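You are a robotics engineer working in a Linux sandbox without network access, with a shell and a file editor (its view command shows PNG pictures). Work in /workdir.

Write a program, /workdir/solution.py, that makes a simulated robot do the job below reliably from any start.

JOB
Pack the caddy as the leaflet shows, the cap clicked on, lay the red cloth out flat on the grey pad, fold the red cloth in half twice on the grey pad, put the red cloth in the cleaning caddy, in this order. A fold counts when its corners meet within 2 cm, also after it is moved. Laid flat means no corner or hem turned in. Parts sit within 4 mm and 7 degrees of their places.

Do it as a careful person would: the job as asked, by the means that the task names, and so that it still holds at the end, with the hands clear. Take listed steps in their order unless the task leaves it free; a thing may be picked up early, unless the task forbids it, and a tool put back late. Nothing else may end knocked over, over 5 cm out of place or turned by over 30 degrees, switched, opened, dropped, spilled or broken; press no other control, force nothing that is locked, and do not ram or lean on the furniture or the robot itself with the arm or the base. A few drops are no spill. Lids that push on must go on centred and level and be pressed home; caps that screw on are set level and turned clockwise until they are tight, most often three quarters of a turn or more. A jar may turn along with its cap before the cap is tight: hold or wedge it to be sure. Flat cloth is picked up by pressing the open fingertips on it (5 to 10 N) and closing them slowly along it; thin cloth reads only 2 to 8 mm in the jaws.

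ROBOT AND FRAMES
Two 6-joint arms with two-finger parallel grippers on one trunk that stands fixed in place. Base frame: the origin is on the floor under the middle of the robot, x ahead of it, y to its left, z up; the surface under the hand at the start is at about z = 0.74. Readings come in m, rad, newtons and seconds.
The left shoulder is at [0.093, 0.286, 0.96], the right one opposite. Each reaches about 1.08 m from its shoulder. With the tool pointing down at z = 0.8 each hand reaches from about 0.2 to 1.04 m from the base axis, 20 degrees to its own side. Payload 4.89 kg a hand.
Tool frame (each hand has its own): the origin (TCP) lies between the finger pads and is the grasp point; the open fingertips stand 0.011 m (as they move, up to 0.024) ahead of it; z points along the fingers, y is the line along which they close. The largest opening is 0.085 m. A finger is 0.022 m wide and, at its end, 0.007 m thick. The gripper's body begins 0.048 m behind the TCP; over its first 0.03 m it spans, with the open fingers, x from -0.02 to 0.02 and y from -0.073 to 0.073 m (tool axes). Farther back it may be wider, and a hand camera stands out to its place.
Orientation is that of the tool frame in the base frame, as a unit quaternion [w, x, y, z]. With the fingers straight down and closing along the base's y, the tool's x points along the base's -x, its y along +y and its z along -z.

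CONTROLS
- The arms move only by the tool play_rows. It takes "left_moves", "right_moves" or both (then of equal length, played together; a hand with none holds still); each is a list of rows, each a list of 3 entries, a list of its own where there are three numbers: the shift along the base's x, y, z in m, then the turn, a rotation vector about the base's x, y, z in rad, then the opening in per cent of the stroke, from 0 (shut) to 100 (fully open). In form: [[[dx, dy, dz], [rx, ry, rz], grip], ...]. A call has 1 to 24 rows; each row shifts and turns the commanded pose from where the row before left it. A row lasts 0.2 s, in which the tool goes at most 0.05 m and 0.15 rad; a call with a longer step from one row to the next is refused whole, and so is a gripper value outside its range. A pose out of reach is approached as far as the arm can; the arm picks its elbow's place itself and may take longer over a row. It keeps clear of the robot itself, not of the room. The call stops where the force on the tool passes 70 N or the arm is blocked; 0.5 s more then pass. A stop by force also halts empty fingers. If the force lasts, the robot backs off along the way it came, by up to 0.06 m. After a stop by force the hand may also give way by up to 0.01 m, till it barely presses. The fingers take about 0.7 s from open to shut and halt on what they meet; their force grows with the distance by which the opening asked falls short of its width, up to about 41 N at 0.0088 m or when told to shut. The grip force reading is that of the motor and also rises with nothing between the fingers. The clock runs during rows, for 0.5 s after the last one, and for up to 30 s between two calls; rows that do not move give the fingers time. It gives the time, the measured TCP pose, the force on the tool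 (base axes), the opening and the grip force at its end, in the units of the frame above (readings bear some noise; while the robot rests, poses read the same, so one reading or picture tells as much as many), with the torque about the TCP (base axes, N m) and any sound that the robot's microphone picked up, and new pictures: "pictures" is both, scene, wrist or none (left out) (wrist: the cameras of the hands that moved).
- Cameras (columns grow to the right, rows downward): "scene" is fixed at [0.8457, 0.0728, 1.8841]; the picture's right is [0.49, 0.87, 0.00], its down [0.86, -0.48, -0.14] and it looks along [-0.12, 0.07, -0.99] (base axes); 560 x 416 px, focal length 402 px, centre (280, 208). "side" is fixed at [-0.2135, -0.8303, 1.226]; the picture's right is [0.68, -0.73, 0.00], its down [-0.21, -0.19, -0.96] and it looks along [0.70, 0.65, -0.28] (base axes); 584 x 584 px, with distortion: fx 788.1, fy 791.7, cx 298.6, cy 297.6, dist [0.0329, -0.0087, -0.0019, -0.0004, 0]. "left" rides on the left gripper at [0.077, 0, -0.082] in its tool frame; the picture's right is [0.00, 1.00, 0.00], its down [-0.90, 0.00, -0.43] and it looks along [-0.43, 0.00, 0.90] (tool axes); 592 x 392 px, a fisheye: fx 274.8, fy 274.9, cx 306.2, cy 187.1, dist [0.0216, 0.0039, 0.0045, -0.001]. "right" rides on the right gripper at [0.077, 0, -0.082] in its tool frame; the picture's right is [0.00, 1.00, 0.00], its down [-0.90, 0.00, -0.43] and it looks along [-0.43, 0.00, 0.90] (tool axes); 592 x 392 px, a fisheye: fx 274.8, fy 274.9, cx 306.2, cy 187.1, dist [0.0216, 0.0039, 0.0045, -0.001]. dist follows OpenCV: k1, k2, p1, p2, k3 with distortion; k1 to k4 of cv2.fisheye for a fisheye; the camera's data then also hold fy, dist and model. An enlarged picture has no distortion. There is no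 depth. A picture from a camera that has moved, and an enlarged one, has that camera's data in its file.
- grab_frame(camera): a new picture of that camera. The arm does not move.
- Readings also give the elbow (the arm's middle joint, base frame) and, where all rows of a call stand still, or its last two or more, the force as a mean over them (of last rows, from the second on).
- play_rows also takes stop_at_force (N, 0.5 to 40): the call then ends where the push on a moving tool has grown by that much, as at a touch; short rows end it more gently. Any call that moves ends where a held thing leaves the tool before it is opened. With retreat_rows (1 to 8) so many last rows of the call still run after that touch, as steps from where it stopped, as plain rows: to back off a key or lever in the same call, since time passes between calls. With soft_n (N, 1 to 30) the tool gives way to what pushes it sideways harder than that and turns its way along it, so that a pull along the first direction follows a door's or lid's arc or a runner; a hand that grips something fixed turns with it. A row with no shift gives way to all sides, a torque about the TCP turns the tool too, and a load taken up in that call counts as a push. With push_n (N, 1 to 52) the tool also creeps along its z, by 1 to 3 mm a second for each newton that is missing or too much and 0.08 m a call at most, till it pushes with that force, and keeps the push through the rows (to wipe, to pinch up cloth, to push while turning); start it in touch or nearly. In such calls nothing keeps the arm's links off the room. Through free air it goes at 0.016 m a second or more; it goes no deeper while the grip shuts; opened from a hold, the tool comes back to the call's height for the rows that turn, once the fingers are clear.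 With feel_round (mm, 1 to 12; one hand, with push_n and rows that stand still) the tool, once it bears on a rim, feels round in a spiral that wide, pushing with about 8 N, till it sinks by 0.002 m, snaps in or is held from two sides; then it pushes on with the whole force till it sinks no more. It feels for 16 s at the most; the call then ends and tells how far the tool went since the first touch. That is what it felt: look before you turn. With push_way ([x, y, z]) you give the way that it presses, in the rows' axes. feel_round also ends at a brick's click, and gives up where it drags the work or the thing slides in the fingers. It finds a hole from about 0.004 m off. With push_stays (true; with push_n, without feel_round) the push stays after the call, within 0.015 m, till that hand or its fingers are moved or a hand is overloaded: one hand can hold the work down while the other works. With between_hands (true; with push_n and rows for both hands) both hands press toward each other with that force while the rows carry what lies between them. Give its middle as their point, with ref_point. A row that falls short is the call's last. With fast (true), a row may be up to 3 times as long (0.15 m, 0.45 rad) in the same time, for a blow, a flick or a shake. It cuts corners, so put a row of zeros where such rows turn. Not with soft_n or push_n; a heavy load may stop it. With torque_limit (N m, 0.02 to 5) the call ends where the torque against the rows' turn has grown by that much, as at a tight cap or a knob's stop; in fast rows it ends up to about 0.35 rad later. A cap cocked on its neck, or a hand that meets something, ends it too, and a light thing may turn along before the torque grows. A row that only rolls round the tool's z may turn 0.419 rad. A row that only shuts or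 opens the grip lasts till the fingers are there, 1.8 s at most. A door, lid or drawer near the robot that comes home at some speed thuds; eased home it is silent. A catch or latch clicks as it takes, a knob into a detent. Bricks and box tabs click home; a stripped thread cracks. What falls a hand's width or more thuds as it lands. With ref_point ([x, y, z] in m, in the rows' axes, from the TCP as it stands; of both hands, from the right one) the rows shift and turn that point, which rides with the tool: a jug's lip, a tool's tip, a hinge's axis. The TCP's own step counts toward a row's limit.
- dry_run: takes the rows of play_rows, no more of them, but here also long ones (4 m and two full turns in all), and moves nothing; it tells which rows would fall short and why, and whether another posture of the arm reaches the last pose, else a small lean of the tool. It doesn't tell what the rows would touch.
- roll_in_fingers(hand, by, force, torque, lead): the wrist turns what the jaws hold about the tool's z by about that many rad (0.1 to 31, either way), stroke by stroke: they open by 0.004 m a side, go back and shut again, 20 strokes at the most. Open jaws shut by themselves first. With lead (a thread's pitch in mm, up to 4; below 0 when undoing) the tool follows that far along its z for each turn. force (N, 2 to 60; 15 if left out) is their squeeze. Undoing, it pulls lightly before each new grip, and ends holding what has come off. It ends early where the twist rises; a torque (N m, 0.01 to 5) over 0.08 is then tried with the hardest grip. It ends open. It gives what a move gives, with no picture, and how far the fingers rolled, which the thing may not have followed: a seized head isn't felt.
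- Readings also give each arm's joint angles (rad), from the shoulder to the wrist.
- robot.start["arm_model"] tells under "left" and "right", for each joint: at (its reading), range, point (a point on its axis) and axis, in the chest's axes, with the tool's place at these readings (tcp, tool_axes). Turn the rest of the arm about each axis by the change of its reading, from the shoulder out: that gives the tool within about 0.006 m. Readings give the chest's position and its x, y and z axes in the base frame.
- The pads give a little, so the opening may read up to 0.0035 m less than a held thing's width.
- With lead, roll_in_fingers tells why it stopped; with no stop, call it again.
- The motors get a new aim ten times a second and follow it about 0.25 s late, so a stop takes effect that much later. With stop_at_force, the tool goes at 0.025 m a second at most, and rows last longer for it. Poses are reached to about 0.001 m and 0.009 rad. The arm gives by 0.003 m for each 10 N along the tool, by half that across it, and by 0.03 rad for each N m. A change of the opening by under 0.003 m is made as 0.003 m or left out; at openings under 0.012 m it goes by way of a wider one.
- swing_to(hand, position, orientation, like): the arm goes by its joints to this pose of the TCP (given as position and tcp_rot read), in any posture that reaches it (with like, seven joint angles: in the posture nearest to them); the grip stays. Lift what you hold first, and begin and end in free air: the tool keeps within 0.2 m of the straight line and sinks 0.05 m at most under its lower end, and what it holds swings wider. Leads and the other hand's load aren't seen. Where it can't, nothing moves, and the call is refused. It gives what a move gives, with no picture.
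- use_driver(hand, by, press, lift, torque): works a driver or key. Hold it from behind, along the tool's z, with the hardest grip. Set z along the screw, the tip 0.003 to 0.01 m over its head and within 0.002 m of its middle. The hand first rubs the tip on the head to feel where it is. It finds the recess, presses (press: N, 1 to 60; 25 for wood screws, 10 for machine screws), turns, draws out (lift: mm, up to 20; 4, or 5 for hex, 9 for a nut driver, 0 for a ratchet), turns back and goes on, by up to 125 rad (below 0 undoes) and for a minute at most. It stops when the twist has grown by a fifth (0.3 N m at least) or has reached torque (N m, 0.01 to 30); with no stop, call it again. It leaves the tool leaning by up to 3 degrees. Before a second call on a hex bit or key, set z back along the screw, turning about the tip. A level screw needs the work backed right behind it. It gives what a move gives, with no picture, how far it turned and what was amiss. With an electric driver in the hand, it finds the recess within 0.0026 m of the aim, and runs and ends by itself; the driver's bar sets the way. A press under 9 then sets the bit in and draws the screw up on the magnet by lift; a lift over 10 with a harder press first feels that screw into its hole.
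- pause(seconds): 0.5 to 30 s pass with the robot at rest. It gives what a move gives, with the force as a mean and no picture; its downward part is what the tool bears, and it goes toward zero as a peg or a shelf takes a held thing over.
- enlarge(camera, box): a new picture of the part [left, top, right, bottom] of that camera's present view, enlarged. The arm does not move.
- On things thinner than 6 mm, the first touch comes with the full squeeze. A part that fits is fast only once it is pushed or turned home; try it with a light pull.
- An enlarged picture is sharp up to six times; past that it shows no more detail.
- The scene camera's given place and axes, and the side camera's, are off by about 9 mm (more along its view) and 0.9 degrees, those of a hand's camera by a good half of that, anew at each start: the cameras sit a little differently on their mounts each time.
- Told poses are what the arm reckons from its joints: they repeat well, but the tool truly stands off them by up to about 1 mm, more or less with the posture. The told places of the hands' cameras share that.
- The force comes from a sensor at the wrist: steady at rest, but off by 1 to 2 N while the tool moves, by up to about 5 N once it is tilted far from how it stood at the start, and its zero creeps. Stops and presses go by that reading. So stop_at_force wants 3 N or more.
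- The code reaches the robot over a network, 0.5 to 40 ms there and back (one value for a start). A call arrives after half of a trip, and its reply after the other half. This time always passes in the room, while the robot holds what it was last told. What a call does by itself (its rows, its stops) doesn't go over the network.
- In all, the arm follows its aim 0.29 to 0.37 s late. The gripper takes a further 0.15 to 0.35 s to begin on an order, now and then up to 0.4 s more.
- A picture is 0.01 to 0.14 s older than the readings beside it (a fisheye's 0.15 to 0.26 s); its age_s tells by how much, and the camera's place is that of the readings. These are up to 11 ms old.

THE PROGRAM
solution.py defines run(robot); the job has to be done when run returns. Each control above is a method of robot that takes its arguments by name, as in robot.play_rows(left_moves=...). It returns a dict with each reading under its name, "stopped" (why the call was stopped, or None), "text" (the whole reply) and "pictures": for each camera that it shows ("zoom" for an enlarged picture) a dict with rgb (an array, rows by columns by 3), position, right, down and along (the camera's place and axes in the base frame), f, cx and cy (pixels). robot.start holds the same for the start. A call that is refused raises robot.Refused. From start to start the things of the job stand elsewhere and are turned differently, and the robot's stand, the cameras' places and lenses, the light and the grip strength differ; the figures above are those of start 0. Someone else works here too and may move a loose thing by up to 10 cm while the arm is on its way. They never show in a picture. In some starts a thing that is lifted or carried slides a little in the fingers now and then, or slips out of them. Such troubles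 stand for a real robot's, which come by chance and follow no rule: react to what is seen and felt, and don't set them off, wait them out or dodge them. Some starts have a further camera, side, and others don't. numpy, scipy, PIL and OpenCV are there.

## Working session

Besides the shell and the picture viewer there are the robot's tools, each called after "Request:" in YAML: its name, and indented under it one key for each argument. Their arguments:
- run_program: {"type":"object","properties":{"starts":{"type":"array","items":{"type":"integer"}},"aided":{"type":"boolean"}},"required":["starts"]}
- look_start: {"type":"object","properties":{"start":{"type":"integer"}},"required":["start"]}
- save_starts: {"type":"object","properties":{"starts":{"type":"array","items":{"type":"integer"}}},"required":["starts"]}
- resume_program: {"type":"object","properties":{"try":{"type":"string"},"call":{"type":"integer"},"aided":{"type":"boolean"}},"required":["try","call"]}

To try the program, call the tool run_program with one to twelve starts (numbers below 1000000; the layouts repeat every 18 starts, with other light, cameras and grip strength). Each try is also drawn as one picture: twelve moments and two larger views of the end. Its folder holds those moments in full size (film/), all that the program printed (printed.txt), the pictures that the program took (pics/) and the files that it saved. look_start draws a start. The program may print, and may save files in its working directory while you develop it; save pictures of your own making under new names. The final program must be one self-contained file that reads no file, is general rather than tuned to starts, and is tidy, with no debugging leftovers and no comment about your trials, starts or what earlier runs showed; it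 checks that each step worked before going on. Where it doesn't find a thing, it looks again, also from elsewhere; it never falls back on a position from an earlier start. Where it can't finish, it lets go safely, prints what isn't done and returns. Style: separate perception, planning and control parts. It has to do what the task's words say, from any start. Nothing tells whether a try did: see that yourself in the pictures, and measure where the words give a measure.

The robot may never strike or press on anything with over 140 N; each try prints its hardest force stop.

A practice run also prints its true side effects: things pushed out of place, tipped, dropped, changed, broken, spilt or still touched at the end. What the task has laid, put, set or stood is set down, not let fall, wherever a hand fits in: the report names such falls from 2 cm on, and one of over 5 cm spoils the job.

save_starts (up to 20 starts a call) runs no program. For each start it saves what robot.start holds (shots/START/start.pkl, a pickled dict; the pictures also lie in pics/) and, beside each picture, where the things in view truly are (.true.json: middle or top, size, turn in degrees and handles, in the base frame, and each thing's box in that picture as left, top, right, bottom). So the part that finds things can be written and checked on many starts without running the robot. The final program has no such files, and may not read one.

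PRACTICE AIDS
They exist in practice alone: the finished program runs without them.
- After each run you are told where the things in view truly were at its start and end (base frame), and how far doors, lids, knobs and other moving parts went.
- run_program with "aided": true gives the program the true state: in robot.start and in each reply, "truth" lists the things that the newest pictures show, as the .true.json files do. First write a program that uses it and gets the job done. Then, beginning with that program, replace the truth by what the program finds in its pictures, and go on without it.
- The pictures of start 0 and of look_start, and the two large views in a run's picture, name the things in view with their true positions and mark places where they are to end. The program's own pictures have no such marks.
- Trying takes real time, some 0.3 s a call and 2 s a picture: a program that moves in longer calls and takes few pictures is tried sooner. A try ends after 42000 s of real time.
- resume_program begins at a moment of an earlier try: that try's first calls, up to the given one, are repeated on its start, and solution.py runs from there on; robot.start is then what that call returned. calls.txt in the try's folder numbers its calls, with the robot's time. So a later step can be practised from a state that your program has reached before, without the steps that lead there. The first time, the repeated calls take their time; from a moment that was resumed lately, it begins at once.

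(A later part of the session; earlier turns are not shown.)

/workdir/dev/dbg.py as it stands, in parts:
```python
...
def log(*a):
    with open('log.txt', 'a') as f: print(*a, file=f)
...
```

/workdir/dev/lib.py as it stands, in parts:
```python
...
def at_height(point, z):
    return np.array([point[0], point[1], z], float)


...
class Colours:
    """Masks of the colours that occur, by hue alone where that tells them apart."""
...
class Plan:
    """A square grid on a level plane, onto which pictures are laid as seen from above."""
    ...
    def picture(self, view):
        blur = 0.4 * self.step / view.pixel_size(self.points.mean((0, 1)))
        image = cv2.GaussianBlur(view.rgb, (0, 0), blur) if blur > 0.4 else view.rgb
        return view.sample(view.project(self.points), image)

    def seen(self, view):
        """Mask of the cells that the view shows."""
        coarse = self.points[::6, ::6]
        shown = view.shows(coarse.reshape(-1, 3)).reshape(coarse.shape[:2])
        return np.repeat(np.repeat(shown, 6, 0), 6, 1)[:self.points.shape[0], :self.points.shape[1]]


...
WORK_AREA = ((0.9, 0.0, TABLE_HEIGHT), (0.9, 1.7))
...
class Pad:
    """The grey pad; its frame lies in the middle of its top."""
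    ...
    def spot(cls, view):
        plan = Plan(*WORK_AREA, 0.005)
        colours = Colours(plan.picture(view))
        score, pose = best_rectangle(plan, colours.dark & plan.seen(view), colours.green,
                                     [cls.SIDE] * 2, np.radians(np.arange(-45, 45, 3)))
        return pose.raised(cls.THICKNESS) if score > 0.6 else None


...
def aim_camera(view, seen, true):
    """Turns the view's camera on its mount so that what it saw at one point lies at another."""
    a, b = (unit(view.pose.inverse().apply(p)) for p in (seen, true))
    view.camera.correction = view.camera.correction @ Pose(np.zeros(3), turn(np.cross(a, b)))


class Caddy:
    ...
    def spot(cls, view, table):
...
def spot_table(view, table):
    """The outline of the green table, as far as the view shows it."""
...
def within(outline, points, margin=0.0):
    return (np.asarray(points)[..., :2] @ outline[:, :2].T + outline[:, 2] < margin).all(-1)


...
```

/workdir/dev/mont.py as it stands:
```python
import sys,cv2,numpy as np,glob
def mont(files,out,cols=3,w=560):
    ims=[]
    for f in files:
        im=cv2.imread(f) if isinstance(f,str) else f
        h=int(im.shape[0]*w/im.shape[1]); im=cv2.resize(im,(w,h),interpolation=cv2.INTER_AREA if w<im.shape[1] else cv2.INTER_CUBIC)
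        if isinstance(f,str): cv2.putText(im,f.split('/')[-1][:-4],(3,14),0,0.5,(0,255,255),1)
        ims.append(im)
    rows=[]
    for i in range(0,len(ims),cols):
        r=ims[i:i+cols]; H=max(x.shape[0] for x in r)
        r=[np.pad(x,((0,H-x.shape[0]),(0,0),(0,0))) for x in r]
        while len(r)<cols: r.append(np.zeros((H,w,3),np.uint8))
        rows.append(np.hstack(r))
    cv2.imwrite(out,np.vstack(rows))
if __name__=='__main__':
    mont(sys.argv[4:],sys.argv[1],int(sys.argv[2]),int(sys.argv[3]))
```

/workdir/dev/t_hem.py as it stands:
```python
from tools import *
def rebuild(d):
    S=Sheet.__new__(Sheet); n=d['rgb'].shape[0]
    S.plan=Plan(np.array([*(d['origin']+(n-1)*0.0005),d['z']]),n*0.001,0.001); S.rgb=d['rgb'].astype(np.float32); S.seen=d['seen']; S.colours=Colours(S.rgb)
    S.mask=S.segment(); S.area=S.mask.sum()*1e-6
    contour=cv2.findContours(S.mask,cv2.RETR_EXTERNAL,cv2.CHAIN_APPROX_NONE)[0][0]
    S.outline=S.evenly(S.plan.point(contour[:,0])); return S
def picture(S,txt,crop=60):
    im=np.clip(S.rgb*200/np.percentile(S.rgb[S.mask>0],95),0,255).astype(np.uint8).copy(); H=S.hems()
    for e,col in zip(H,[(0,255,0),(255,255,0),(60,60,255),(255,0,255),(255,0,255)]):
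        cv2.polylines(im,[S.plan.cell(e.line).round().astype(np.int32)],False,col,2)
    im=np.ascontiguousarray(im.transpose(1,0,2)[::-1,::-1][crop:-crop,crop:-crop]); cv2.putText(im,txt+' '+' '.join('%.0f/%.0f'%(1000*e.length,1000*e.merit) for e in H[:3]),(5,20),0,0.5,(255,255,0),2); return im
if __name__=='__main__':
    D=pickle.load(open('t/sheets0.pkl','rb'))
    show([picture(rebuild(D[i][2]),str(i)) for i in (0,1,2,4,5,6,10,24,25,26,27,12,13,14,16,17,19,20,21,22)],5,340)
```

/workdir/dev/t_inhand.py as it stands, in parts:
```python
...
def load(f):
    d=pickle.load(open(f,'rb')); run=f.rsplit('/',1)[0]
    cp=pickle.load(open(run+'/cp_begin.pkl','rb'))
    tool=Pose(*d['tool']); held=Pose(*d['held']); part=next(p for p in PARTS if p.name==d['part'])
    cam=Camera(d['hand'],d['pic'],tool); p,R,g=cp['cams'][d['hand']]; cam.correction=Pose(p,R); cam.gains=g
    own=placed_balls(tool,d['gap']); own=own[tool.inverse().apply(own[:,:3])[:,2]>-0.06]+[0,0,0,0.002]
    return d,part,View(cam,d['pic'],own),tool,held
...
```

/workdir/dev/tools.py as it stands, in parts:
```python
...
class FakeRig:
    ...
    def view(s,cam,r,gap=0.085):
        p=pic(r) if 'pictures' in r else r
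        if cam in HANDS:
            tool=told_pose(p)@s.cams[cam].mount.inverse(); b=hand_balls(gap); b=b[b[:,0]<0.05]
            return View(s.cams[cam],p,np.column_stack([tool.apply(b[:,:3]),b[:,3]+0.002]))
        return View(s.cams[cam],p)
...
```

View /workdir/v/a.png

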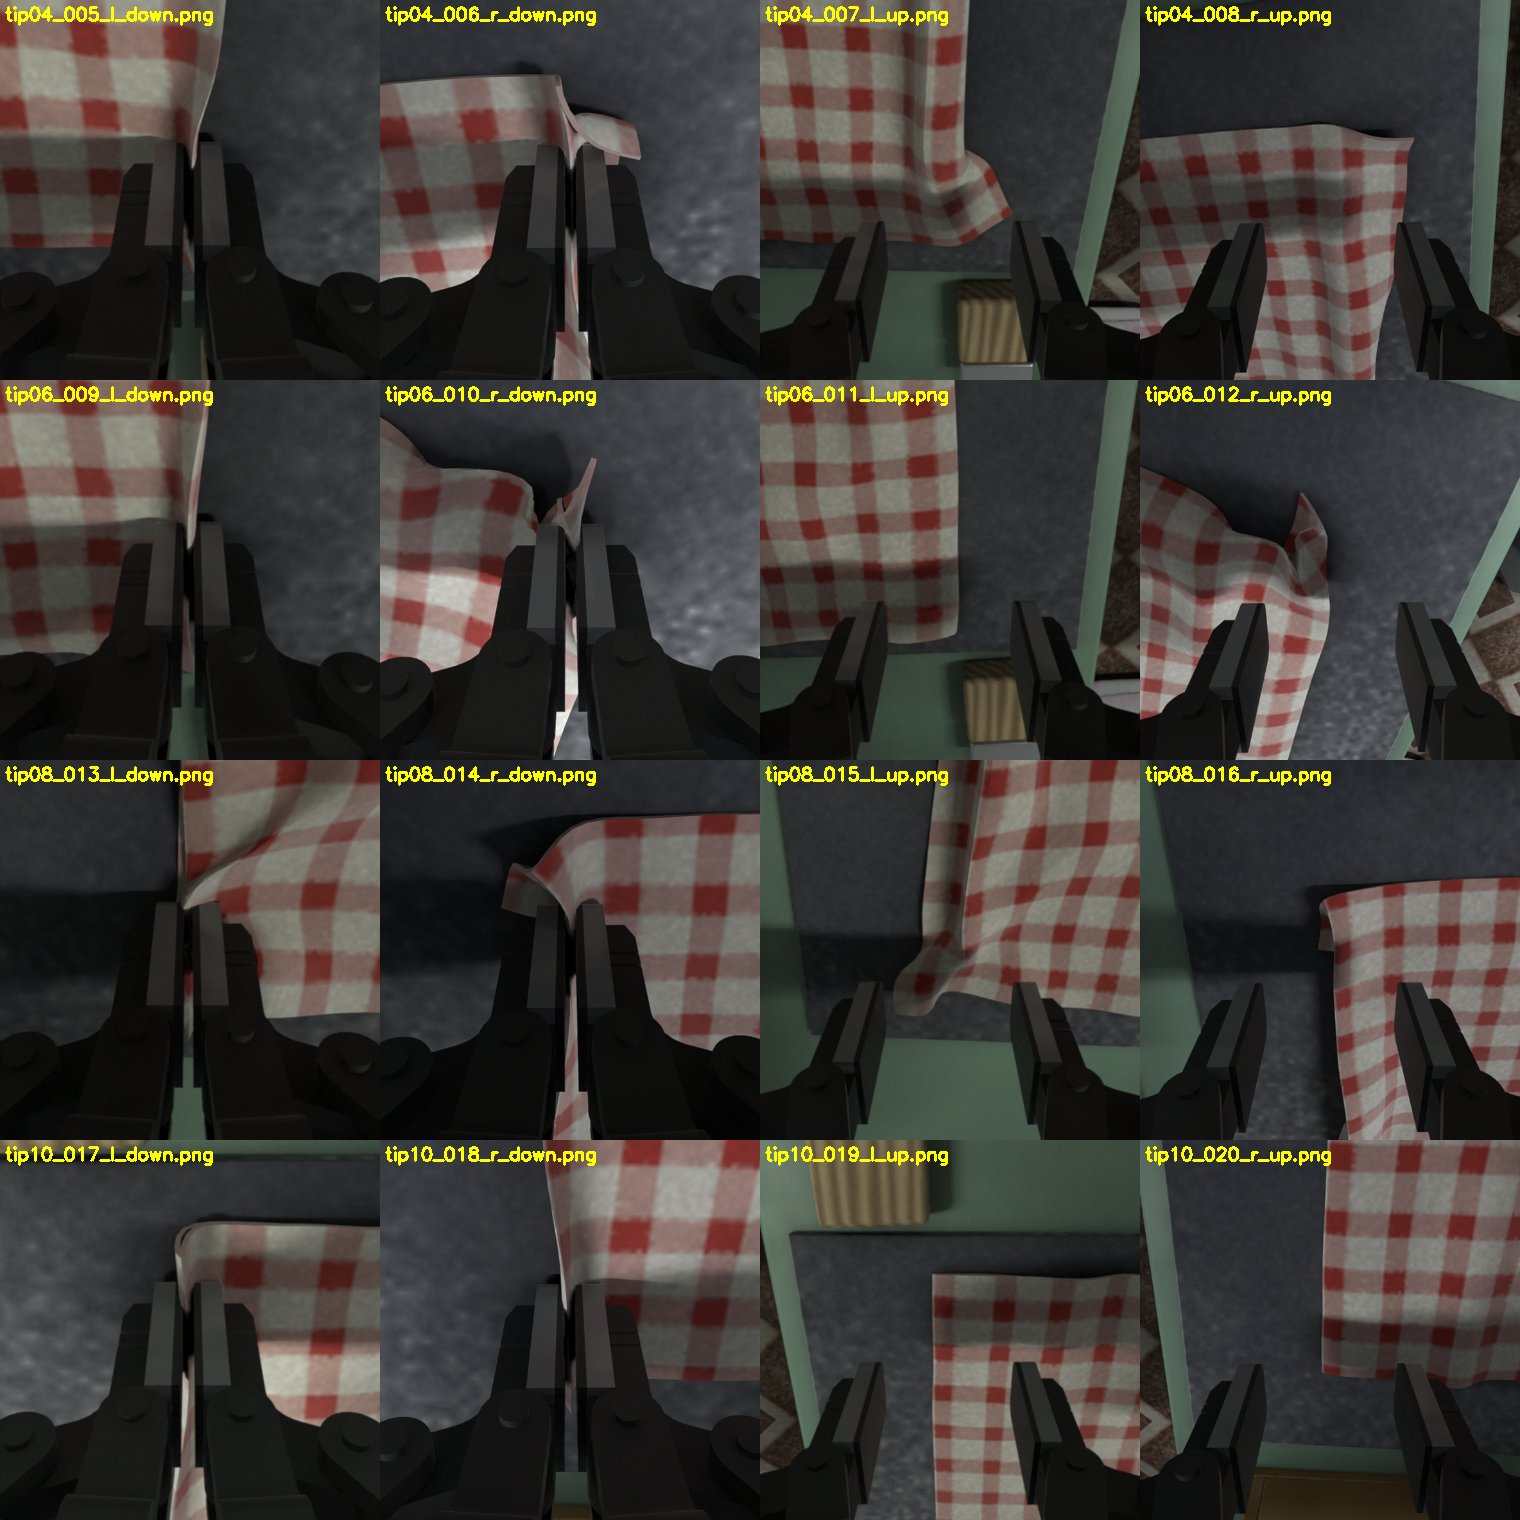

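```bash
cd /workdir/dev; cat src/55_room.py src/30_fixtures.py; cat fake.py | head -120
```

```text
SLIDE = 0.03


class Room:
    """What stands where, as far as it is known."""

    SEATS = {part: Pose(socket + UP * (middle - Caddy.SOCKET_DEPTH), turn(UP * math.pi / 2))
             for part, socket, middle in ((BOTTLE, Caddy.ROUND_SOCKET, 0.063),
                                          (CAP, Caddy.ROUND_SOCKET, 0.116),
                                          (ERASER, Caddy.WIDE_SOCKET, 0.0425),
                                          (BRUSH, Caddy.SMALL_SOCKET, 0.0675))}

    def __init__(self):
        self.pad = self.caddy = self.leaflet = self.heap = self.outline = None
        self.loose = {}
        self.packed = set()

    @property
    def table(self):
        return self.pad.p[2] - Pad.THICKNESS

    def seat(self, part):
        return self.caddy @ self.SEATS[part]

    def level_at(self, points):
        """Height of the table, the pad or the caddy under the points."""
        level = np.where((np.abs(self.pad.inverse().apply(points)[..., :2]) < Pad.SIDE / 2).all(-1),
                         self.pad.p[2], self.table)
        if self.caddy is None:
            return level
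        local = self.caddy.inverse().apply(points)[..., :2]
        floor = np.where(local[..., 0] > Caddy.SIZE[0] / 2 - Caddy.BLOCK, Caddy.HEIGHT, Caddy.FLOOR)
        return np.where((np.abs(local) < np.array(Caddy.SIZE) / 2).all(-1), self.table + floor, level)

    def part_boxes(self, without=None):
        poses = {**self.loose, **{part: self.seat(part) for part in self.packed}}
        return [box for part, pose in poses.items() if part is not without
                for box in part.boxes(pose)]

    def boxes(self, without=None, cloth=True):
        """All that stands up from the table."""
        return (self.part_boxes(without) + ([] if self.caddy is None else Caddy.boxes(self.caddy))
                + [box for box in (self.leaflet, self.heap if cloth else None) if box is not None])


def glide(arm, a, b):
    """Close poses from a to b, along which the wrist stays inside its range."""
    tilt = np.cross(a.R[:, 2], b.R[:, 2])
    tilt = unit(tilt) * math.atan2(np.linalg.norm(tilt), a.R[:, 2] @ b.R[:, 2])
    first, last = arm.roll(a), arm.roll(b)

    def between(count):
        return [arm.rolled(a.p + t * (b.p - a.p), turn(t * tilt) @ a.R[:, 2], first + t * (last - first))
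                for t in np.arange(count + 1) / count]

    rough = between(8)
    swing = max(np.linalg.norm(turn_between(p.R, q.R)) for p, q in zip(rough, rough[1:])) * 8
    return between(max(1, math.ceil(np.linalg.norm(b.p - a.p) / 0.038), math.ceil(swing / 0.125)))[1:]


def plan_route(arm, start, goal, gap, room, other_arm, load=None):
    """A path from start to goal that keeps clear and low; load is (part, its pose in the tool)."""
    boxes = Boxes(room.boxes(without=load and load[0]))

    def clearance(pose):
        balls = arm.balls(pose, gap)
        if load:
            balls = np.vstack([balls, load[0].balls_at((pose @ load[1]).raised(-SLIDE / 2))])
        return min(boxes.gap(balls), (balls[:, 2] - balls[:, 3]).min() - room.pad.p[2],
                   ball_gap(balls, other_arm) - 0.01)

    def lifted(pose, height):
        return arm.drawn_in(Pose(at_height(pose.p, height), pose.R))

    def least_height(pose, margin):
        return next((z for z in np.arange(pose.p[2], 1.3, 0.015)
                     if clearance(lifted(pose, z)) > margin), np.inf)

    def route(track, margin):
        """The track, raised over what is in its way."""
        needs = [min(margin, at_start + 0.25 * np.linalg.norm(q.p - start.p),
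                     at_goal + 0.25 * np.linalg.norm(q.p - goal.p)) for q in track]
        heights = np.array([least_height(q, need) for q, need in zip(track, needs)])
        if not np.isfinite(heights).all():
            return None
        bumps = np.where(heights > [q.p[2] for q in track], heights, 0.0)
        apart = np.abs(np.subtract.outer(*[np.arange(len(track))] * 2))
        heights = np.maximum(heights, (bumps - 0.025 * np.maximum(apart - 1, 0)).max(1))
        path = [start] + [lifted(q, z) for q, z in zip(track, heights)] + [goal]
        needs = [at_start] + needs + [at_goal]
        for a, b, need in zip(path, path[1:], np.minimum(needs[:-1], needs[1:])):
            if not arm.reaches(b, 0.003) or clearance(a.toward(b, 0.5)) < min(need, 0.012) - 0.002:
                return None
        return [b for a, b in zip(path, path[1:])
                if np.linalg.norm(b.p - a.p) + np.abs(b.R - a.R).max() > 1e-4] or [goal]

    at_start, at_goal = clearance(start) - 0.002, clearance(goal) - 0.002
    direct = [start] + glide(arm, start, goal)
    hubs = [arm.drawn_in(direct[len(direct) // 2], inward) for inward in (0.12, 0.25)]
    tracks = [direct] + [[start] + glide(arm, start, hub) + glide(arm, hub, goal) for hub in hubs]
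    for margin in (0.028, 0.012):
        routes = []
        for track in tracks:
            routes += filter(None, [route(track, margin)])
            if routes and not load:
                break
        if routes:
            return min(routes, key=lambda r: sum(q.p[2] - room.table for q in r))
    raise Trouble("no free way for the hand")


def plan_look(arm, mount, target, distance, room, yaws=(0.0, 0.6, -0.6, 1.2, -1.2), leans=None):
    """A pose from which the hand's camera looks at the target from this far; None if there is none."""
    boxes = Boxes(room.boxes())
    for lean in np.arange(-0.2, 0.9, 0.1) if leans is None else leans:
        for yaw in yaws:
            R = tool_axes(arm.outward(target) + yaw, lean)
            pose = Pose(target - R @ (distance * mount.R[:, 2] + mount.p), R)
            if arm.reaches(pose, 0.02) and boxes.gap(arm.balls(pose, STROKE)) > 0.035:
                return pose
    return None
# ======================================================================================
# Perception: the pad, the caddy and the leaflet
# ======================================================================================

TABLE_HEIGHT = 0.74
WORK_AREA = ((0.9, 0.0, TABLE_HEIGHT), (0.9, 1.7))


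def best_rectangle(plan, inside, around, size, yaws):
    """The level pose of a rectangle that is full of one mask and ringed by another."""
    reach = int(np.hypot(*size) / 2 / plan.step) + 8
    grid = np.stack(np.meshgrid(*[np.arange(-reach, reach + 1)] * 2), -1) * plan.step
    best = (-1.0, None)
    for yaw in yaws:
        beyond = (np.abs(grid @ turn(UP * yaw)[:2, :2]) - np.array(size) / 2).max(-1)
        body, ring = beyond < 0, (beyond > 0) & (beyond < 0.015)
        score = sum(share * cv2.filter2D(mask.astype(np.float32), -1,
                                         (kernel / kernel.sum()).astype(np.float32),
                                         borderType=cv2.BORDER_CONSTANT)
                    for share, mask, kernel in ((0.6, inside, body), (0.4, around, ring)))
        _, top, _, cell = cv2.minMaxLoc(score)
        if top > best[0]:
            best = (top, Pose(plan.point(cell), turn(UP * yaw)))
    return best


class Pad:
    """The grey pad; its frame lies in the middle of its top."""

    SIDE, THICKNESS = 0.356, 0.004

    @classmethod
    def edges(cls, eye):
        edges = Edges.frame(np.zeros(3), [cls.SIDE] * 2, NOT_GREEN, 0.008)
        flank_shows = ((eye - edges.points) * edges.outward).sum(1) > 0
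        edges.points[flank_shows, 2] = -cls.THICKNESS
        return edges

    @classmethod
    def spot(cls, view):
        plan = Plan(*WORK_AREA, 0.005)
        colours = Colours(plan.picture(view))
        score, pose = best_rectangle(plan, colours.dark & plan.seen(view), colours.green,
                                     [cls.SIDE] * 2, np.radians(np.arange(-45, 45, 3)))
        return pose.raised(cls.THICKNESS) if score > 0.6 else None


def calibrate(pad, views, pad_doubt, height_doubt=1e-5):
    """Fits the pad's pose, and the way each camera sits on its mount, to views of the pad.

    Returns the pose and, for each view, the share of the pad's outline that fits."""
    cameras = list({v.camera.name: v.camera for v in views}.values())
    before = {c.name: c.correction for c in cameras}
    doubt = np.concatenate([[pad_doubt, pad_doubt, height_doubt, 4 * pad_doubt]] + [
        [0.004] * 3 + [0.008] * 3 if c.name in HANDS else [0.01] * 3 + [0.02] * 3 for c in cameras])

    def unpack(x):
        return (pad.nudged(np.array([x[0], x[1], x[2], 0, 0, x[3]])),
                {c.name: before[c.name].nudged(x[4 + 6 * i:10 + 6 * i])
                 for i, c in enumerate(cameras)})

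    def misses(x):
        pose, corrections = unpack(x)
        return np.concatenate([m.misses(pose, m.view.told @ corrections[m.view.camera.name])
                               for m in matches])

    x, pose = np.zeros(len(doubt)), pad
    for reach in (0.022, 0.014, 0.008, 0.004, 0.003):
        matches = [Matches(v, pose, Pad.edges(pose.inverse().apply(v.pose.p)), reach) for v in views]
        x = solve(misses, doubt, x, 0.4 * reach)
        pose, corrections = unpack(x)
        for camera in cameras:
            camera.correction = corrections[camera.name]
    return pose, [(np.abs(m.misses(pose)) < 0.0012).sum() / max(m.tried, 1) for m in matches]


def aim_camera(view, seen, true):
    """Turns the view's camera on its mount so that what it saw at one point lies at another."""
    a, b = (unit(view.pose.inverse().apply(p)) for p in (seen, true))
    view.camera.correction = view.camera.correction @ Pose(np.zeros(3), turn(np.cross(a, b)))


class Caddy:
    """The caddy; its frame lies under its middle, with x toward the block of sockets."""

    SIZE, BLOCK, HEIGHT = (0.28, 0.224), 0.07, 0.042
    WALL, WALL_HEIGHT, FLOOR, SOCKET_DEPTH = 0.007, 0.028, 0.006, 0.034
    TRAY_MIDDLE = np.array([-0.031, 0.0, FLOOR])
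    ROUND_SOCKET = np.array([0.105, 0.068, HEIGHT])
    WIDE_SOCKET = np.array([0.105, -0.003, HEIGHT])
    SMALL_SOCKET = np.array([0.105, -0.072, HEIGHT])

    @classmethod
    def edges(cls, eye):
        edges = (Edges.ring(cls.ROUND_SOCKET, 0.022, BRIGHT, inward=True)
                 + Edges.frame(cls.WIDE_SOCKET, (0.047, 0.027), BRIGHT, 0.003, inward=True)
                 + Edges.frame(cls.SMALL_SOCKET, (0.018, 0.018), BRIGHT, 0.002, inward=True))
        top = Edges.frame(np.array([0.105, 0.0, cls.HEIGHT]), (cls.BLOCK, cls.SIZE[1]), WOODEN)
        top = top.only((top.outward[:, 0] > -0.5) & (((eye - top.points) * top.outward).sum(1) < 0))
        foot = Edges.frame(np.zeros(3), cls.SIZE, WOODEN, 0.008)
        return edges + top + foot.only(((eye - foot.points) * foot.outward).sum(1) > 0.02)

    @classmethod
    def spot(cls, view, table):
        plan = Plan(at_height(WORK_AREA[0], table + 0.025), WORK_AREA[1], 0.005)
        colours = Colours(plan.picture(view))
        score, pose = best_rectangle(plan, colours.wood, ~colours.wood, cls.SIZE,
                                     np.radians(np.arange(-90, 90, 4)))
        if score < 0.65:
            return None
        guesses = [Pose(at_height(pose.p, table), pose.R @ turn(UP * a)) for a in (0, math.pi)]
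        return max((cls.refine(g, [view], 0.02) for g in guesses), key=lambda fit: fit[1])[0]

    @classmethod
    def refine(cls, pose, views, reach=0.005):
        return fit_pose(cls, pose, views, [reach, reach, 0.0007, 0, 0, 4 * reach],
                        [r for r in (0.02, 0.01, 0.005, 0.0025, 0.0015) if r <= reach])

    @classmethod
    def boxes(cls, pose):
        (length, width), wall, high = cls.SIZE, cls.WALL, cls.WALL_HEIGHT
        shapes = [((0.105, 0, cls.HEIGHT / 2), (cls.BLOCK, width, cls.HEIGHT)),
                  (((wall - length) / 2, 0, high / 2), (wall, width, high)),
                  ((0, (width - wall) / 2, high / 2), (length, wall, high)),
                  ((0, (wall - width) / 2, high / 2), (length, wall, high))]
        return [Box(pose @ Pose(middle), size) for middle, size in shapes]


def spot_leaflet(view, pad):
    """A box round the leaflet, which leans back from its lower edge behind the pad."""
    plan = Plan(pad.apply([0.3, 0.0, -Pad.THICKNESS]), (0.4, 1.1), 0.004)
    colours = Colours(plan.picture(view))
    white = colours.grey & (colours.level > 1.45 * np.median(colours.level[colours.green]))
    white = cv2.morphologyEx(white.astype(np.uint8), cv2.MORPH_CLOSE, np.ones((3, 3)))
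    labels, count = ndimage.label(white)
    sizes = np.bincount(labels.ravel(), minlength=2)[1:]
    foot, yaw, width = pad.apply([Pad.SIDE / 2, 0.0, 0.0]), 0.0, 0.7
    if count and sizes.max() * plan.step ** 2 > 0.01:
        sheet = labels == 1 + sizes.argmax()
        rows = np.flatnonzero(sheet.any(1))
        front = plan.point(np.column_stack([sheet[rows].argmax(1), rows]))
        best = 0
        for angle in np.radians(np.arange(-35, 36, 1.0)):
            depth = front @ heading(angle)
            near = depth < np.sort(depth)[4] + 0.007
            if near.sum() > max(best, 40):
                best, side = near.sum(), front[near] @ heading(angle + math.pi / 2)
                foot = (np.sort(depth)[4] * heading(angle)
                        + (side.min() + side.max()) / 2 * heading(angle + math.pi / 2))
                yaw, width = angle, np.ptp(side) + 0.02
    leaning = Pose(at_height(foot, plan.z), turn(UP * yaw) @ turn([0.0, 0.55, 0.0]))
    return Box(leaning @ Pose([0.05, 0.0, 0.16]), (0.1, width, 0.38))


def spot_table(view, table):
    """The outline of the green table, as far as the view shows it."""
    plan = Plan(at_height(WORK_AREA[0], table), WORK_AREA[1], 0.005)
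    green = Colours(plan.picture(view)).green & plan.seen(view)
    green = cv2.morphologyEx(green.astype(np.uint8), cv2.MORPH_OPEN, np.ones((5, 5)))
    labels, _ = ndimage.label(green)
    large = np.flatnonzero(np.bincount(labels.ravel()) * plan.step ** 2 > 0.02)
    return ConvexHull(plan.points[np.isin(labels, large) & (labels > 0)][:, :2]).equations


def within(outline, points, margin=0.0):
    return (np.asarray(points)[..., :2] @ outline[:, :2].T + outline[:, 2] < margin).all(-1)


def spot_heap(view, table, outline):
    """A box round the cloth, however it lies."""
    plan = Plan(at_height(WORK_AREA[0], table + 0.015), WORK_AREA[1], 0.005)
    pink = Colours(plan.picture(view)).pink & plan.seen(view) & within(outline, plan.points)
    labels, _ = ndimage.label(cv2.morphologyEx(pink.astype(np.uint8), cv2.MORPH_CLOSE, np.ones((5, 5))))
    sizes = np.bincount(labels.ravel(), minlength=2)[1:]
    if sizes.max() * plan.step ** 2 < 0.005:
        return None
    cells = np.argwhere(labels == 1 + sizes.argmax())[:, ::-1].astype(np.float32)
    middle, size, angle = cv2.minAreaRect(cells)
    return Box(Pose(at_height(plan.point(middle), table + 0.03), turn(UP * math.radians(angle))),
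               np.append(np.array(size) * plan.step, 0.06))
"""dry test of the cloth control with a kinematic stand-in robot"""
import sys; sys.path.insert(0,'/workdir'); import os; os.makedirs('/tmp/fk',exist_ok=True)
import t_cloth, solution as s, numpy as np, pickle, copy
from scipy.spatial.transform import Rotation
D=t_cloth.D; os.chdir('/tmp/fk'); open('log.txt','w')
class Bot:
    def __init__(b,st): b.start=st; b.r={k:copy.deepcopy(v) for k,v in st.items()}; b.r['stopped']=None; b.r['text']=''; b.rows=0
    def play_rows(b,**k):
        for h in s.HANDS:
            rows=k.get(h+'_moves',[]); assert len(rows)<=24
            for i,(d,r,g) in enumerate(rows):
                assert np.linalg.norm(d)<=0.05 and np.linalg.norm(r)<=0.15 and 0<=g<=100,(d,r,g)
                b.r[h+'_position']=(np.array(b.r[h+'_position'])+d).tolist(); w,x,y,z=b.r[h+'_tcp_rot']
                x,y,z,w=(Rotation.from_rotvec(r)*Rotation.from_quat([x,y,z,w])).as_quat(); b.r[h+'_tcp_rot']=[w,x,y,z]; b.r[h+'_finger_gap']=max(g*0.00085,0.002)
            if rows: b.r[h+'_wrist_force']=[0,0,k.get('push_n',0)]; n=len(rows)
        b.r['time_s']+=0.2*n+0.5
        if k.get('stop_at_force')==3.0 and abs(b.r['left_position'][1]-b.r['right_position'][1])>0.22: return dict(b.r,stopped='as much as was asked')
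        return dict(b.r)
    def pause(b,seconds): return dict(b.r)
s.TIPS[0]=False; s.hung=lambda *a:0; s.corners_now=lambda *a:0; s.LIMIT[0]=1e9
for n in map(int,sys.argv[1:]):
    R,room,T=t_cloth.setup(n); r2=s.Room(); r2.pad=s.Pose(room.pad.p); r2.caddy=s.Pose(room.caddy.p); r2.packed=set(s.PARTS); r2.leaflet=room.leaflet
    bot=Bot(pickle.load(open(f'/workdir/shots/{n}/start.pkl','rb'))); rig=s.Rig(bot,r2); f=s.Folder(rig,r2,None); rig.move(s.PARKING); m=r2.pad.p+[0,0.01,0.002]
    def tr(tag,fn):
        t=bot.r['time_s']
        try: fn(); rig.park()
        except s.Trouble as e: print(n,tag,'TROUBLE',e); f.put_down()
        return '%s %.0f'%(tag,bot.r['time_s']-t)
    out=[]
    for i in (2,4,14,1,22):
        S=t_cloth.rebuild(D[i][2]); S=t_cloth.moved(S,(np.array(T['red cloth']['centre']) if i in (2,4) else m)-S.outline.mean(0)); g=s.spreading_grabs(S)
        out.append(tr('spread%d'%i,lambda: any(map(f.spread,g)) or any(map(f.haul,g)) or print('NO WAY')))
    out.append(tr('haul',lambda: any(map(f.haul,g))))
    Q=t_cloth.Q
    for i in range(4): out.append(tr('pat%d'%i,lambda: f.pat(Q(m,.296,.296),i)))
    out.append(tr('centre',lambda: f.centre(Q(m+[0.02,0.03,0],.296,.296,0.15))))
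    for tag,q,e in (('f1 side',Q(m,.296,.296),(1,3)),('f2 x',Q(m,.296,.148),(0,2)),('f1 x',Q(m,.296,.296),(0,2)),('f2 side',Q(m,.148,.296),(1,3))): out.append(tr(tag,lambda: f.fold(q,e)))
    for sp in range(4): out.append(tr('stow%d'%sp,lambda: f.stow(Q(m,.148,.148),sp)))
    print(n,out)
```

```bash
cd /workdir; cat runs/026_start4/log.txt | grep -v '^    t' | cut -c1-250; ls runs/026_start4/pics | tail; python3 - <<'E'
import json,glob
f=sorted(glob.glob('/workdir/shots/4/pics/*scene*.true.json'))[0]
for t in json.load(open(f)): print(t)
E
```

```text
{'run': 0.03, 'style': 'beak', 'height': 0.001, 'rough': False, 'drag': 0.03, 'pitch': 0.5, 'first': 1}
calibrated [0.7805 0.0152 0.7437] [0.85 0.89 0.94 0.95 0.9  0.74 0.93 0.9  0.92 0.93]
touched [0.7805 0.0152 0.7449]
CHECKPOINT begin t 66.3 pics 13 real 170
overview caddy err [-0.8 -0.5  1.4] yaw -0.2/-90.0 heap None
overview caddy err [-0.8 -0.4  1.5] yaw -0.2/-90.0 heap None
overview caddy err [-0.8 -0.5  1.4] yaw -0.2/-90.0 heap None
Traceback (most recent call last):
  File "solution.py", line 2681, in run
    cloth_job(Folder(rig, room, survey))
    ~~~~~~~~~^^^^^^^^^^^^^^^^^^^^^^^^^^^
  File "solution.py", line 2658, in cloth_job
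    q = quad_seen(f, 'r%d' % k)
  File "solution.py", line 2638, in quad_seen
    sheet = f.inspect(); q = Quad(sheet); sheet_seen(f.rig, sheet, tag); f.sheet = sheet; f.shown = NSHEET[0]
  File "solution.py", line 2356, in inspect
    sheet = self.survey.cloth()
  File "solution.py", line 2026, in cloth
    raise Trouble("the cloth is not to be seen")
<run_path>.Trouble: the cloth is not to be seen

054_zoom.json
054_zoom.png
055_scene.json
055_scene.png
056_zoom.json
056_zoom.png
057_scene.json
057_scene.png
058_zoom.json
058_zoom.png
time_s
things
```

```bash
cd /workdir/dev; cat src/20_camera.py | sed -n 95,181p; cat t_cloth.py | head -40; cat tools.py | head -60; python3 - <<'E'
import json,glob
f=sorted(glob.glob('/workdir/shots/4/pics/*scene*.true.json'))[0]
for t in json.load(open(f))['things']: print(t)
E
```

```text
    def project(self, points):
        pose = self.pose
        return self.lens.pixels((np.asarray(points, float) - pose.p) @ pose.R)

    def rays(self, pixels):
        return self.lens.rays(pixels) @ self.pose.R.T

    def on_level(self, pixels, z):
        """Where the pixels' rays meet the level plane at height z."""
        rays, eye = self.rays(pixels), self.pose.p
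        return eye + rays * ((z - eye[2]) / np.minimum(rays[..., 2], -1e-3))[..., None]

    def pixel_size(self, point):
        return np.linalg.norm(point - self.pose.p) / self.lens.f[0]

    def frames(self, points, margin=2.0):
        px = self.project(points)
        inside = ((px > margin) & (px < self.lens.size - 1 - margin)).all(-1)
        if self.lens.fisheye:
            inside &= np.linalg.norm(px - self.lens.centre, axis=-1) < 1.03 * self.lens.f[0]
        return inside

    def shows(self, points, margin=2.0):
        """Which of the points lie in the picture and are not hidden."""
        points = np.asarray(points, float)
        eye = self.pose.p
        reach = np.linalg.norm(points - eye, axis=1)
        balls = self.blockers[:, :3] - eye
        along = (points - eye) / reach[:, None] @ balls.T
        hit = (((balls ** 2).sum(1) - along ** 2 < self.blockers[:, 3] ** 2)
               & (along > 0) & (along < reach[:, None]))
        return self.frames(points, margin) & ~hit.any(1) & ~self.screens.hide(eye, points)

    def sample(self, pixels, image=None):
        """The picture's values at a two-dimensional array of pixels."""
        pixels = np.asarray(pixels, np.float32)
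        return cv2.remap(self.rgb if image is None else image, pixels[..., 0], pixels[..., 1],
                         cv2.INTER_LINEAR)


class Colours:
    """Masks of the colours that occur, by hue alone where that tells them apart."""

    def __init__(self, rgb):
        logs = np.log(rgb + 2.0)
        red, blue = logs[..., 0] - logs[..., 1], logs[..., 2] - logs[..., 1]
        self.level = rgb.mean(-1)
        self.redness = red
        self.green = (red < -0.15) & (red > -0.5) & (blue < -0.05) & (blue > -0.3)
        self.blue = (blue > 0.12) & (red < -0.35)
        self.yellow = (blue < -0.85) & (red > 0.0)
        self.wood = (red > 0.06) & (red < 0.5) & (blue < -0.22) & (blue > -0.85)
        self.red = (red > 0.6) & (blue > -0.3)
        self.pink = (red > 0.17) & (blue > -0.2)
        self.grey = (np.abs(red + 0.01) < 0.13) & (blue > -0.11) & (blue < 0.25)
        ground = np.median(self.level[self.green]) if self.green.sum() > 50 else self.level.mean()
        self.white = self.grey & (self.level > 1.05 * ground)
        self.dark = self.grey & ~self.white


class Plan:
    """A square grid on a level plane, onto which pictures are laid as seen from above."""

    def __init__(self, centre, size, step):
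        counts = np.round(np.broadcast_to(size, 2) / step).astype(int)
        self.step, self.z = step, centre[2]
        self.origin = np.array(centre[:2]) - (counts - 1) * step / 2
        self.cells = np.stack(np.meshgrid(np.arange(counts[0]), np.arange(counts[1])), -1)
        self.points = self.point(self.cells)

    def point(self, cells):
        flat = self.origin + np.asarray(cells, float) * self.step
        return np.concatenate([flat, np.full(flat.shape[:-1] + (1,), self.z)], -1)

    def cell(self, points):
        return (np.asarray(points)[..., :2] - self.origin) / self.step

    def picture(self, view):
        blur = 0.4 * self.step / view.pixel_size(self.points.mean((0, 1)))
        image = cv2.GaussianBlur(view.rgb, (0, 0), blur) if blur > 0.4 else view.rgb
        return view.sample(view.project(self.points), image)

    def seen(self, view):
        """Mask of the cells that the view shows."""
        coarse = self.points[::6, ::6]
        shown = view.shows(coarse.reshape(-1, 3)).reshape(coarse.shape[:2])
        return np.repeat(np.repeat(shown, 6, 0), 6, 1)[:self.points.shape[0], :self.points.shape[1]]
from t_hem import *
import time,lib
D=pickle.load(open('t/sheets0.pkl','rb'))
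def moved(S,shift):
    S=copy.copy(S); S.plan=copy.copy(S.plan); S.plan.origin=S.plan.origin+shift[:2]; S.outline=S.outline+at_height(shift,0); return S
class Q:
    def __init__(s,m,a,b,yaw=0):
        R=turn(UP*yaw); s.corners=m+np.array([[a,-b,0],[a,b,0],[-a,b,0],[-a,-b,0]])@R.T/2; s.outs=[R@heading(i*math.pi/2) for i in range(4)]; s.middle=m
def desc(c): return 'NONE' if c is None else 'cost %.1f %s %s'%(c.cost,'FLIP'*getattr(c,'flip',0),c.way[:2].round())+' '.join('%s %.2f>%.2f d%.0f'%(h[0],np.linalg.norm(x.tilt),np.linalg.norm(c.end[h].tilt),1000*x.draw) for h,x in c.start.items())
def setup(s):
    st=pickle.load(open(f'/workdir/shots/{s}/start.pkl','rb')); R=FakeRig(st); T={}
    for f in glob.glob(f'/workdir/shots/{s}/pics/*.true.json'):
        for t in json.load(open(f))['things']: T.setdefault(t['name'],{}).update(t)
    room=Room(); room.pad=Pose(T['grey pad']['top']); room.caddy=Pose(room.pad.p+[-0.01,-0.31,-0.004]); room.packed=set(PARTS)
    room.leaflet=Box(Pose(room.pad.apply([0.2,0,0]),turn([0,0.55,0]))@Pose([0.05,0,0.16]),(0.1,0.46,0.38))
    return R,room,T
if __name__=='__main__':
  SH={i:rebuild(D[i][2]) for i in (0,2,4,10,1,14,22)}
  for s in map(int,sys.argv[1:]):
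    R,room,T=setup(s); pl=ClothPlanner(R.arms,room); print(s,room.pad.p)
    for i,S in SH.items():
        m=np.array(T['red cloth']['centre']) if i in (0,2,4,10) else room.pad.p+[0,0.03,0]
        S=moved(S,m-S.outline.mean(0)); t0=time.time()
        for k,g in enumerate(spreading_grabs(S)):
            c=pl.spreading(g)
            if c and i!=22: break
            if i==22 and k<4: print('      hem',g.body.round(),desc(c))
            if i==22 and k==3: break
        print('  sheet',i,'grab',k,'unseen %.2f'%g.unseen,desc(c),'%.1fs'%(time.time()-t0))
    m=room.pad.p+[0,0.01,0.002]
    for tag,q,e in (('f1 side',Q(m,.296,.296),(1,3)),('f2 x',Q(m,.296,.148),(0,2)),('f1 x',Q(m,.296,.296),(0,2)),('f2 side',Q(m,.148,.296),(1,3))):
        t0=time.time(); print('  ',tag,desc(pl.folding(q,e)),'%.1fs'%(time.time()-t0))
    for sp in range(4): print('   stow',sp,desc(pl.stowing(Q(m,.148,.148),sp)))
import sys,pickle,json,glob; sys.path.insert(0,'/workdir/dev')
from lib import *
from mont import mont
np.set_printoptions(precision=4, suppress=True, linewidth=150)
def loadpic(p):
    p=p[:-4] if p.endswith('.png') else p
    d=json.load(open(p+'.json')); d['rgb']=cv2.imread(p+'.png')[...,::-1].copy(); return d
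def pic(r): return next(iter(r['pictures'].values()))
def DD(s): return pickle.load(open(f'/workdir/runs/008_start{s}/D.pkl','rb'))
def truth(reading, name, key='centre'):
    for t in reading.get('truth', []):
        if t['name'] == name and key in t: return t
def show(ims,cols=3,w=560,out='/workdir/v/a.png'): mont([np.ascontiguousarray(i[...,::-1]) if i.ndim==3 else cv2.cvtColor(i,cv2.COLOR_GRAY2BGR) for i in ims],out,cols,w)
class FakeRig:
    def __init__(s,start):
        s.arms={h:ArmModel(start['arm_model'][h],np.array(start['chest position'])) for h in HANDS}
        s.cams={n:Camera(n,p,s.pose(start,n) if n in HANDS else None) for n,p in start['pictures'].items()}
    def pose(s,r,h):
        w,x,y,z=r[h+'_tcp_rot']; return Pose(r[h+'_position'],Rotation.from_quat([x,y,z,w]).as_matrix())
    def view(s,cam,r,gap=0.085):
        p=pic(r) if 'pictures' in r else r
        if cam in HANDS:
            tool=told_pose(p)@s.cams[cam].mount.inverse(); b=hand_balls(gap); b=b[b[:,0]<0.05]
            return View(s.cams[cam],p,np.column_stack([tool.apply(b[:,:3]),b[:,3]+0.002]))
        return View(s.cams[cam],p)
def draw(view,pose,edges,im=None,col=(255,0,255),k=1):
    im=np.clip(view.rgb*1.3,0,255).astype(np.uint8) if im is None else im
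    if im.shape[1]==view.rgb.shape[1] and k>1: im=cv2.resize(im,None,fx=k,fy=k,interpolation=cv2.INTER_CUBIC)
    P=pose.apply(edges.points); P=P[view.shows(P)]
    for u in view.project(P): cv2.circle(im,tuple((((u+0.5)*k-0.5)*16).astype(int)),14,col,-1,cv2.LINE_AA,4)
    return im
def calib(s):
    D=DD(s); R=FakeRig(D['start'])
    views=[R.view(h,D[h+k]) for h in HANDS for k in '01234' if h+k in D]
    pad=Pad.spot(R.view('right',D['right3']))
    p,sh=calibrate(pad,views,0.05)
    sc=R.view('scene',D['scene']); aim_camera(sc,Pad.spot(sc).p,p.p)
    p,sh2=calibrate(p,[R.view('scene',D['scene_pad'])],1e-5)
    return D,R,p,sh+sh2,views,pad
{'name': 'mister bottle', 'centre': [0.999, 0.258, 0.803], 'size': [0.042, 0.042, 0.126], 'yaw': 115.0, 'tilt': 0, 'foot_top_z': [0.74, 0.866], 'box': [122, 181, 147, 208]}
{'name': 'felt eraser', 'centre': [0.88, 0.371, 0.782], 'size': [0.025, 0.045, 0.085], 'yaw': 124.0, 'tilt': 0, 'foot_top_z': [0.74, 0.825], 'box': [111, 247, 140, 269]}
{'name': 'dusting brush', 'centre': [0.647, 0.316, 0.748], 'size': [0.038, 0.016, 0.135], 'yaw': 2.0, 'tilt': 90, 'foot_top_z': [0.74, 0.756], 'box': [180, 293, 229, 339]}
{'name': 'mister cap', 'centre': [0.874, 0.462, 0.756], 'size': [0.029, 0.029, 0.032], 'yaw': 97.0, 'tilt': 0, 'foot_top_z': [0.74, 0.772], 'box': [92, 278, 108, 292]}
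{'name': 'red cloth', 'centre': [0.792, 0.27, 0.763], 'corners': [[0.771, 0.365, 0.745], [0.728, 0.152, 0.745], [0.763, 0.129, 0.759], [0.813, 0.357, 0.741]], 'top_z': 0.815, 'own_corners': [[0.771, 0.365, 0.745], [0.838, 0.308, 0.743], [0.728, 0.152, 0.745], [0.765, 0.315, 0.785]], 'lies_open': 0.16, 'box': [147, 234, 235, 292]}
{'name': 'grey pad', 'top': [0.78, 0.015, 0.744], 'size': [0.356, 0.356], 'yaw': -90.0}
{'name': 'cleaning caddy', 'top': [0.739, -0.295, 0.746], 'size': [0.21, 0.203], 'yaw': -90.0}
{'name': 'cleaning caddy', 'centre': [0.77, -0.295, 0.761], 'size': [0.224, 0.28, 0.042], 'yaw': -90.0, 'tilt': 0, 'foot_top_z': [0.74, 0.782], 'box': [287, 74, 393, 199]}
```

View /workdir/runs/026_start4/pics/057_scene.png

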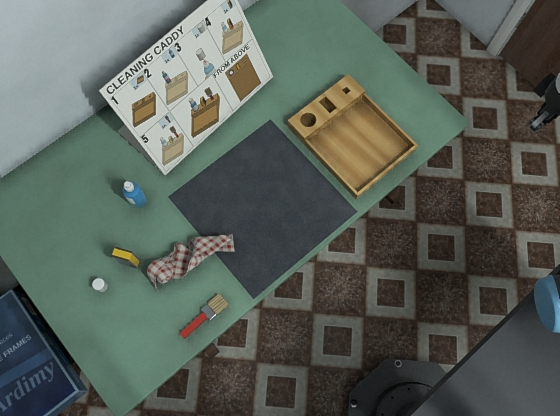

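```bash
cd /workdir/dev; cat > t_heap.py <<'E'
from tools import *
for s in range(18):
    st=pickle.load(open(f'/workdir/shots/{s}/start.pkl','rb')); R=FakeRig(st)
    T={}
    for f in glob.glob(f'/workdir/shots/{s}/pics/*.true.json'):
        for t in json.load(open(f))['things']: T.setdefault(t['name'],{}).update(t)
    v=R.view('scene',st['pictures']['scene']); pad=Pad.spot(v)
    if pad is not None: aim_camera(v,pad.p,np.array(T['grey pad']['top']))
    out=spot_table(v,0.74)
    plan = Plan(at_height(WORK_AREA[0], 0.755), WORK_AREA[1], 0.005); C=Colours(plan.picture(v)); rgb=plan.picture(v); logs=np.log(rgb+2); blue=logs[...,2]-logs[...,1]
    res=[]
    for thr,k in ((0.17,5),(0.17,9),(0.1,7)):
        pink=(C.redness>thr)&(blue>-0.2)&plan.seen(v)&within(out,plan.points,-0.01)
        lab,_=ndimage.label(cv2.morphologyEx(pink.astype(np.uint8),cv2.MORPH_CLOSE,np.ones((k,k)))); sz=np.sort(np.bincount(lab.ravel(),minlength=4)[1:])[::-1]*25e-6
        res.append((sz[:2]*1e4).round().astype(int).tolist())
    p=np.array(T['grey pad']['top']); e=[]
    for dy in (-0.15,0.15):
        xs=np.arange(0,0.5,0.001); q=p+np.outer(xs,[-1,0,0])+[0,dy,0]; e.append(xs[within(out,q)].max())
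    print(s,p,res,'edge',np.round(e,3), 'x',round(p[0]-np.mean(e),3), T['red cloth'].get('lies_open'))
E
python3 t_heap.py
```

```text
0 [0.78  0.015 0.744] [[112, 17], [120, 17], [147, 18]] edge [0.191 0.195] x 0.587 0.21
1 [ 0.78  -0.135  0.744] [[158, 16], [197, 1], [178, 18]] edge [0.19  0.192] x 0.589 0.25
2 [ 0.78  -0.035  0.744] [[118, 17], [127, 17], [148, 18]] edge [0.193 0.19 ] x 0.588 0.23
3 [ 0.78  -0.035  0.744] [[121, 16], [135, 16], [156, 19]] edge [0.189 0.191] x 0.59 0.24
4 [0.78  0.015 0.744] [[78, 17], [88, 17], [109, 19]] edge [0.143 0.188] x 0.614 0.16
5 [ 0.83  -0.085  0.744] [[121, 18], [134, 19], [168, 19]] edge [0.19  0.192] x 0.639 0.24
6 [ 0.83  -0.085  0.744] [[173, 19], [173, 19], [190, 19]] edge [0.059 0.176] x 0.712 0.26
7 [0.78  0.015 0.744] [[136, 17], [158, 0], [182, 1]] edge [0.136 0.182] x 0.621 0.23
8 [ 0.78  -0.035  0.744] [[144, 16], [153, 16], [172, 19]] edge [0.19  0.187] x 0.592 0.25
9 [ 0.78  -0.035  0.744] [[170, 1], [195, 1], [202, 2]] edge [0.19  0.193] x 0.588 0.24
10 [0.78  0.015 0.744] [[151, 19], [153, 19], [174, 19]] edge [0.196 0.194] x 0.585 0.24
11 [0.78  0.065 0.744] [[135, 16], [170, 1], [156, 18]] edge [0.187 0.191] x 0.591 0.24
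12 [ 0.78  -0.035  0.744] [[109, 15], [142, 1], [156, 2]] edge [0.189 0.19 ] x 0.59 0.21
13 [ 0.78  -0.035  0.744] [[144, 18], [160, 18], [170, 19]] edge [0.195 0.193] x 0.586 0.23
14 [0.78  0.065 0.744] [[112, 16], [140, 0], [156, 1]] edge [0.192 0.192] x 0.588 0.21
15 [ 0.78  -0.135  0.744] [[102, 16], [128, 1], [137, 17]] edge [0.182 0.187] x 0.596 0.22
16 [ 0.78  -0.035  0.744] [[128, 17], [138, 21], [158, 19]] edge [0.192 0.192] x 0.588 0.24
17 [ 0.83  -0.035  0.744] [[135, 16], [138, 16], [154, 17]] edge [0.169 0.186] x 0.652 0.22
```

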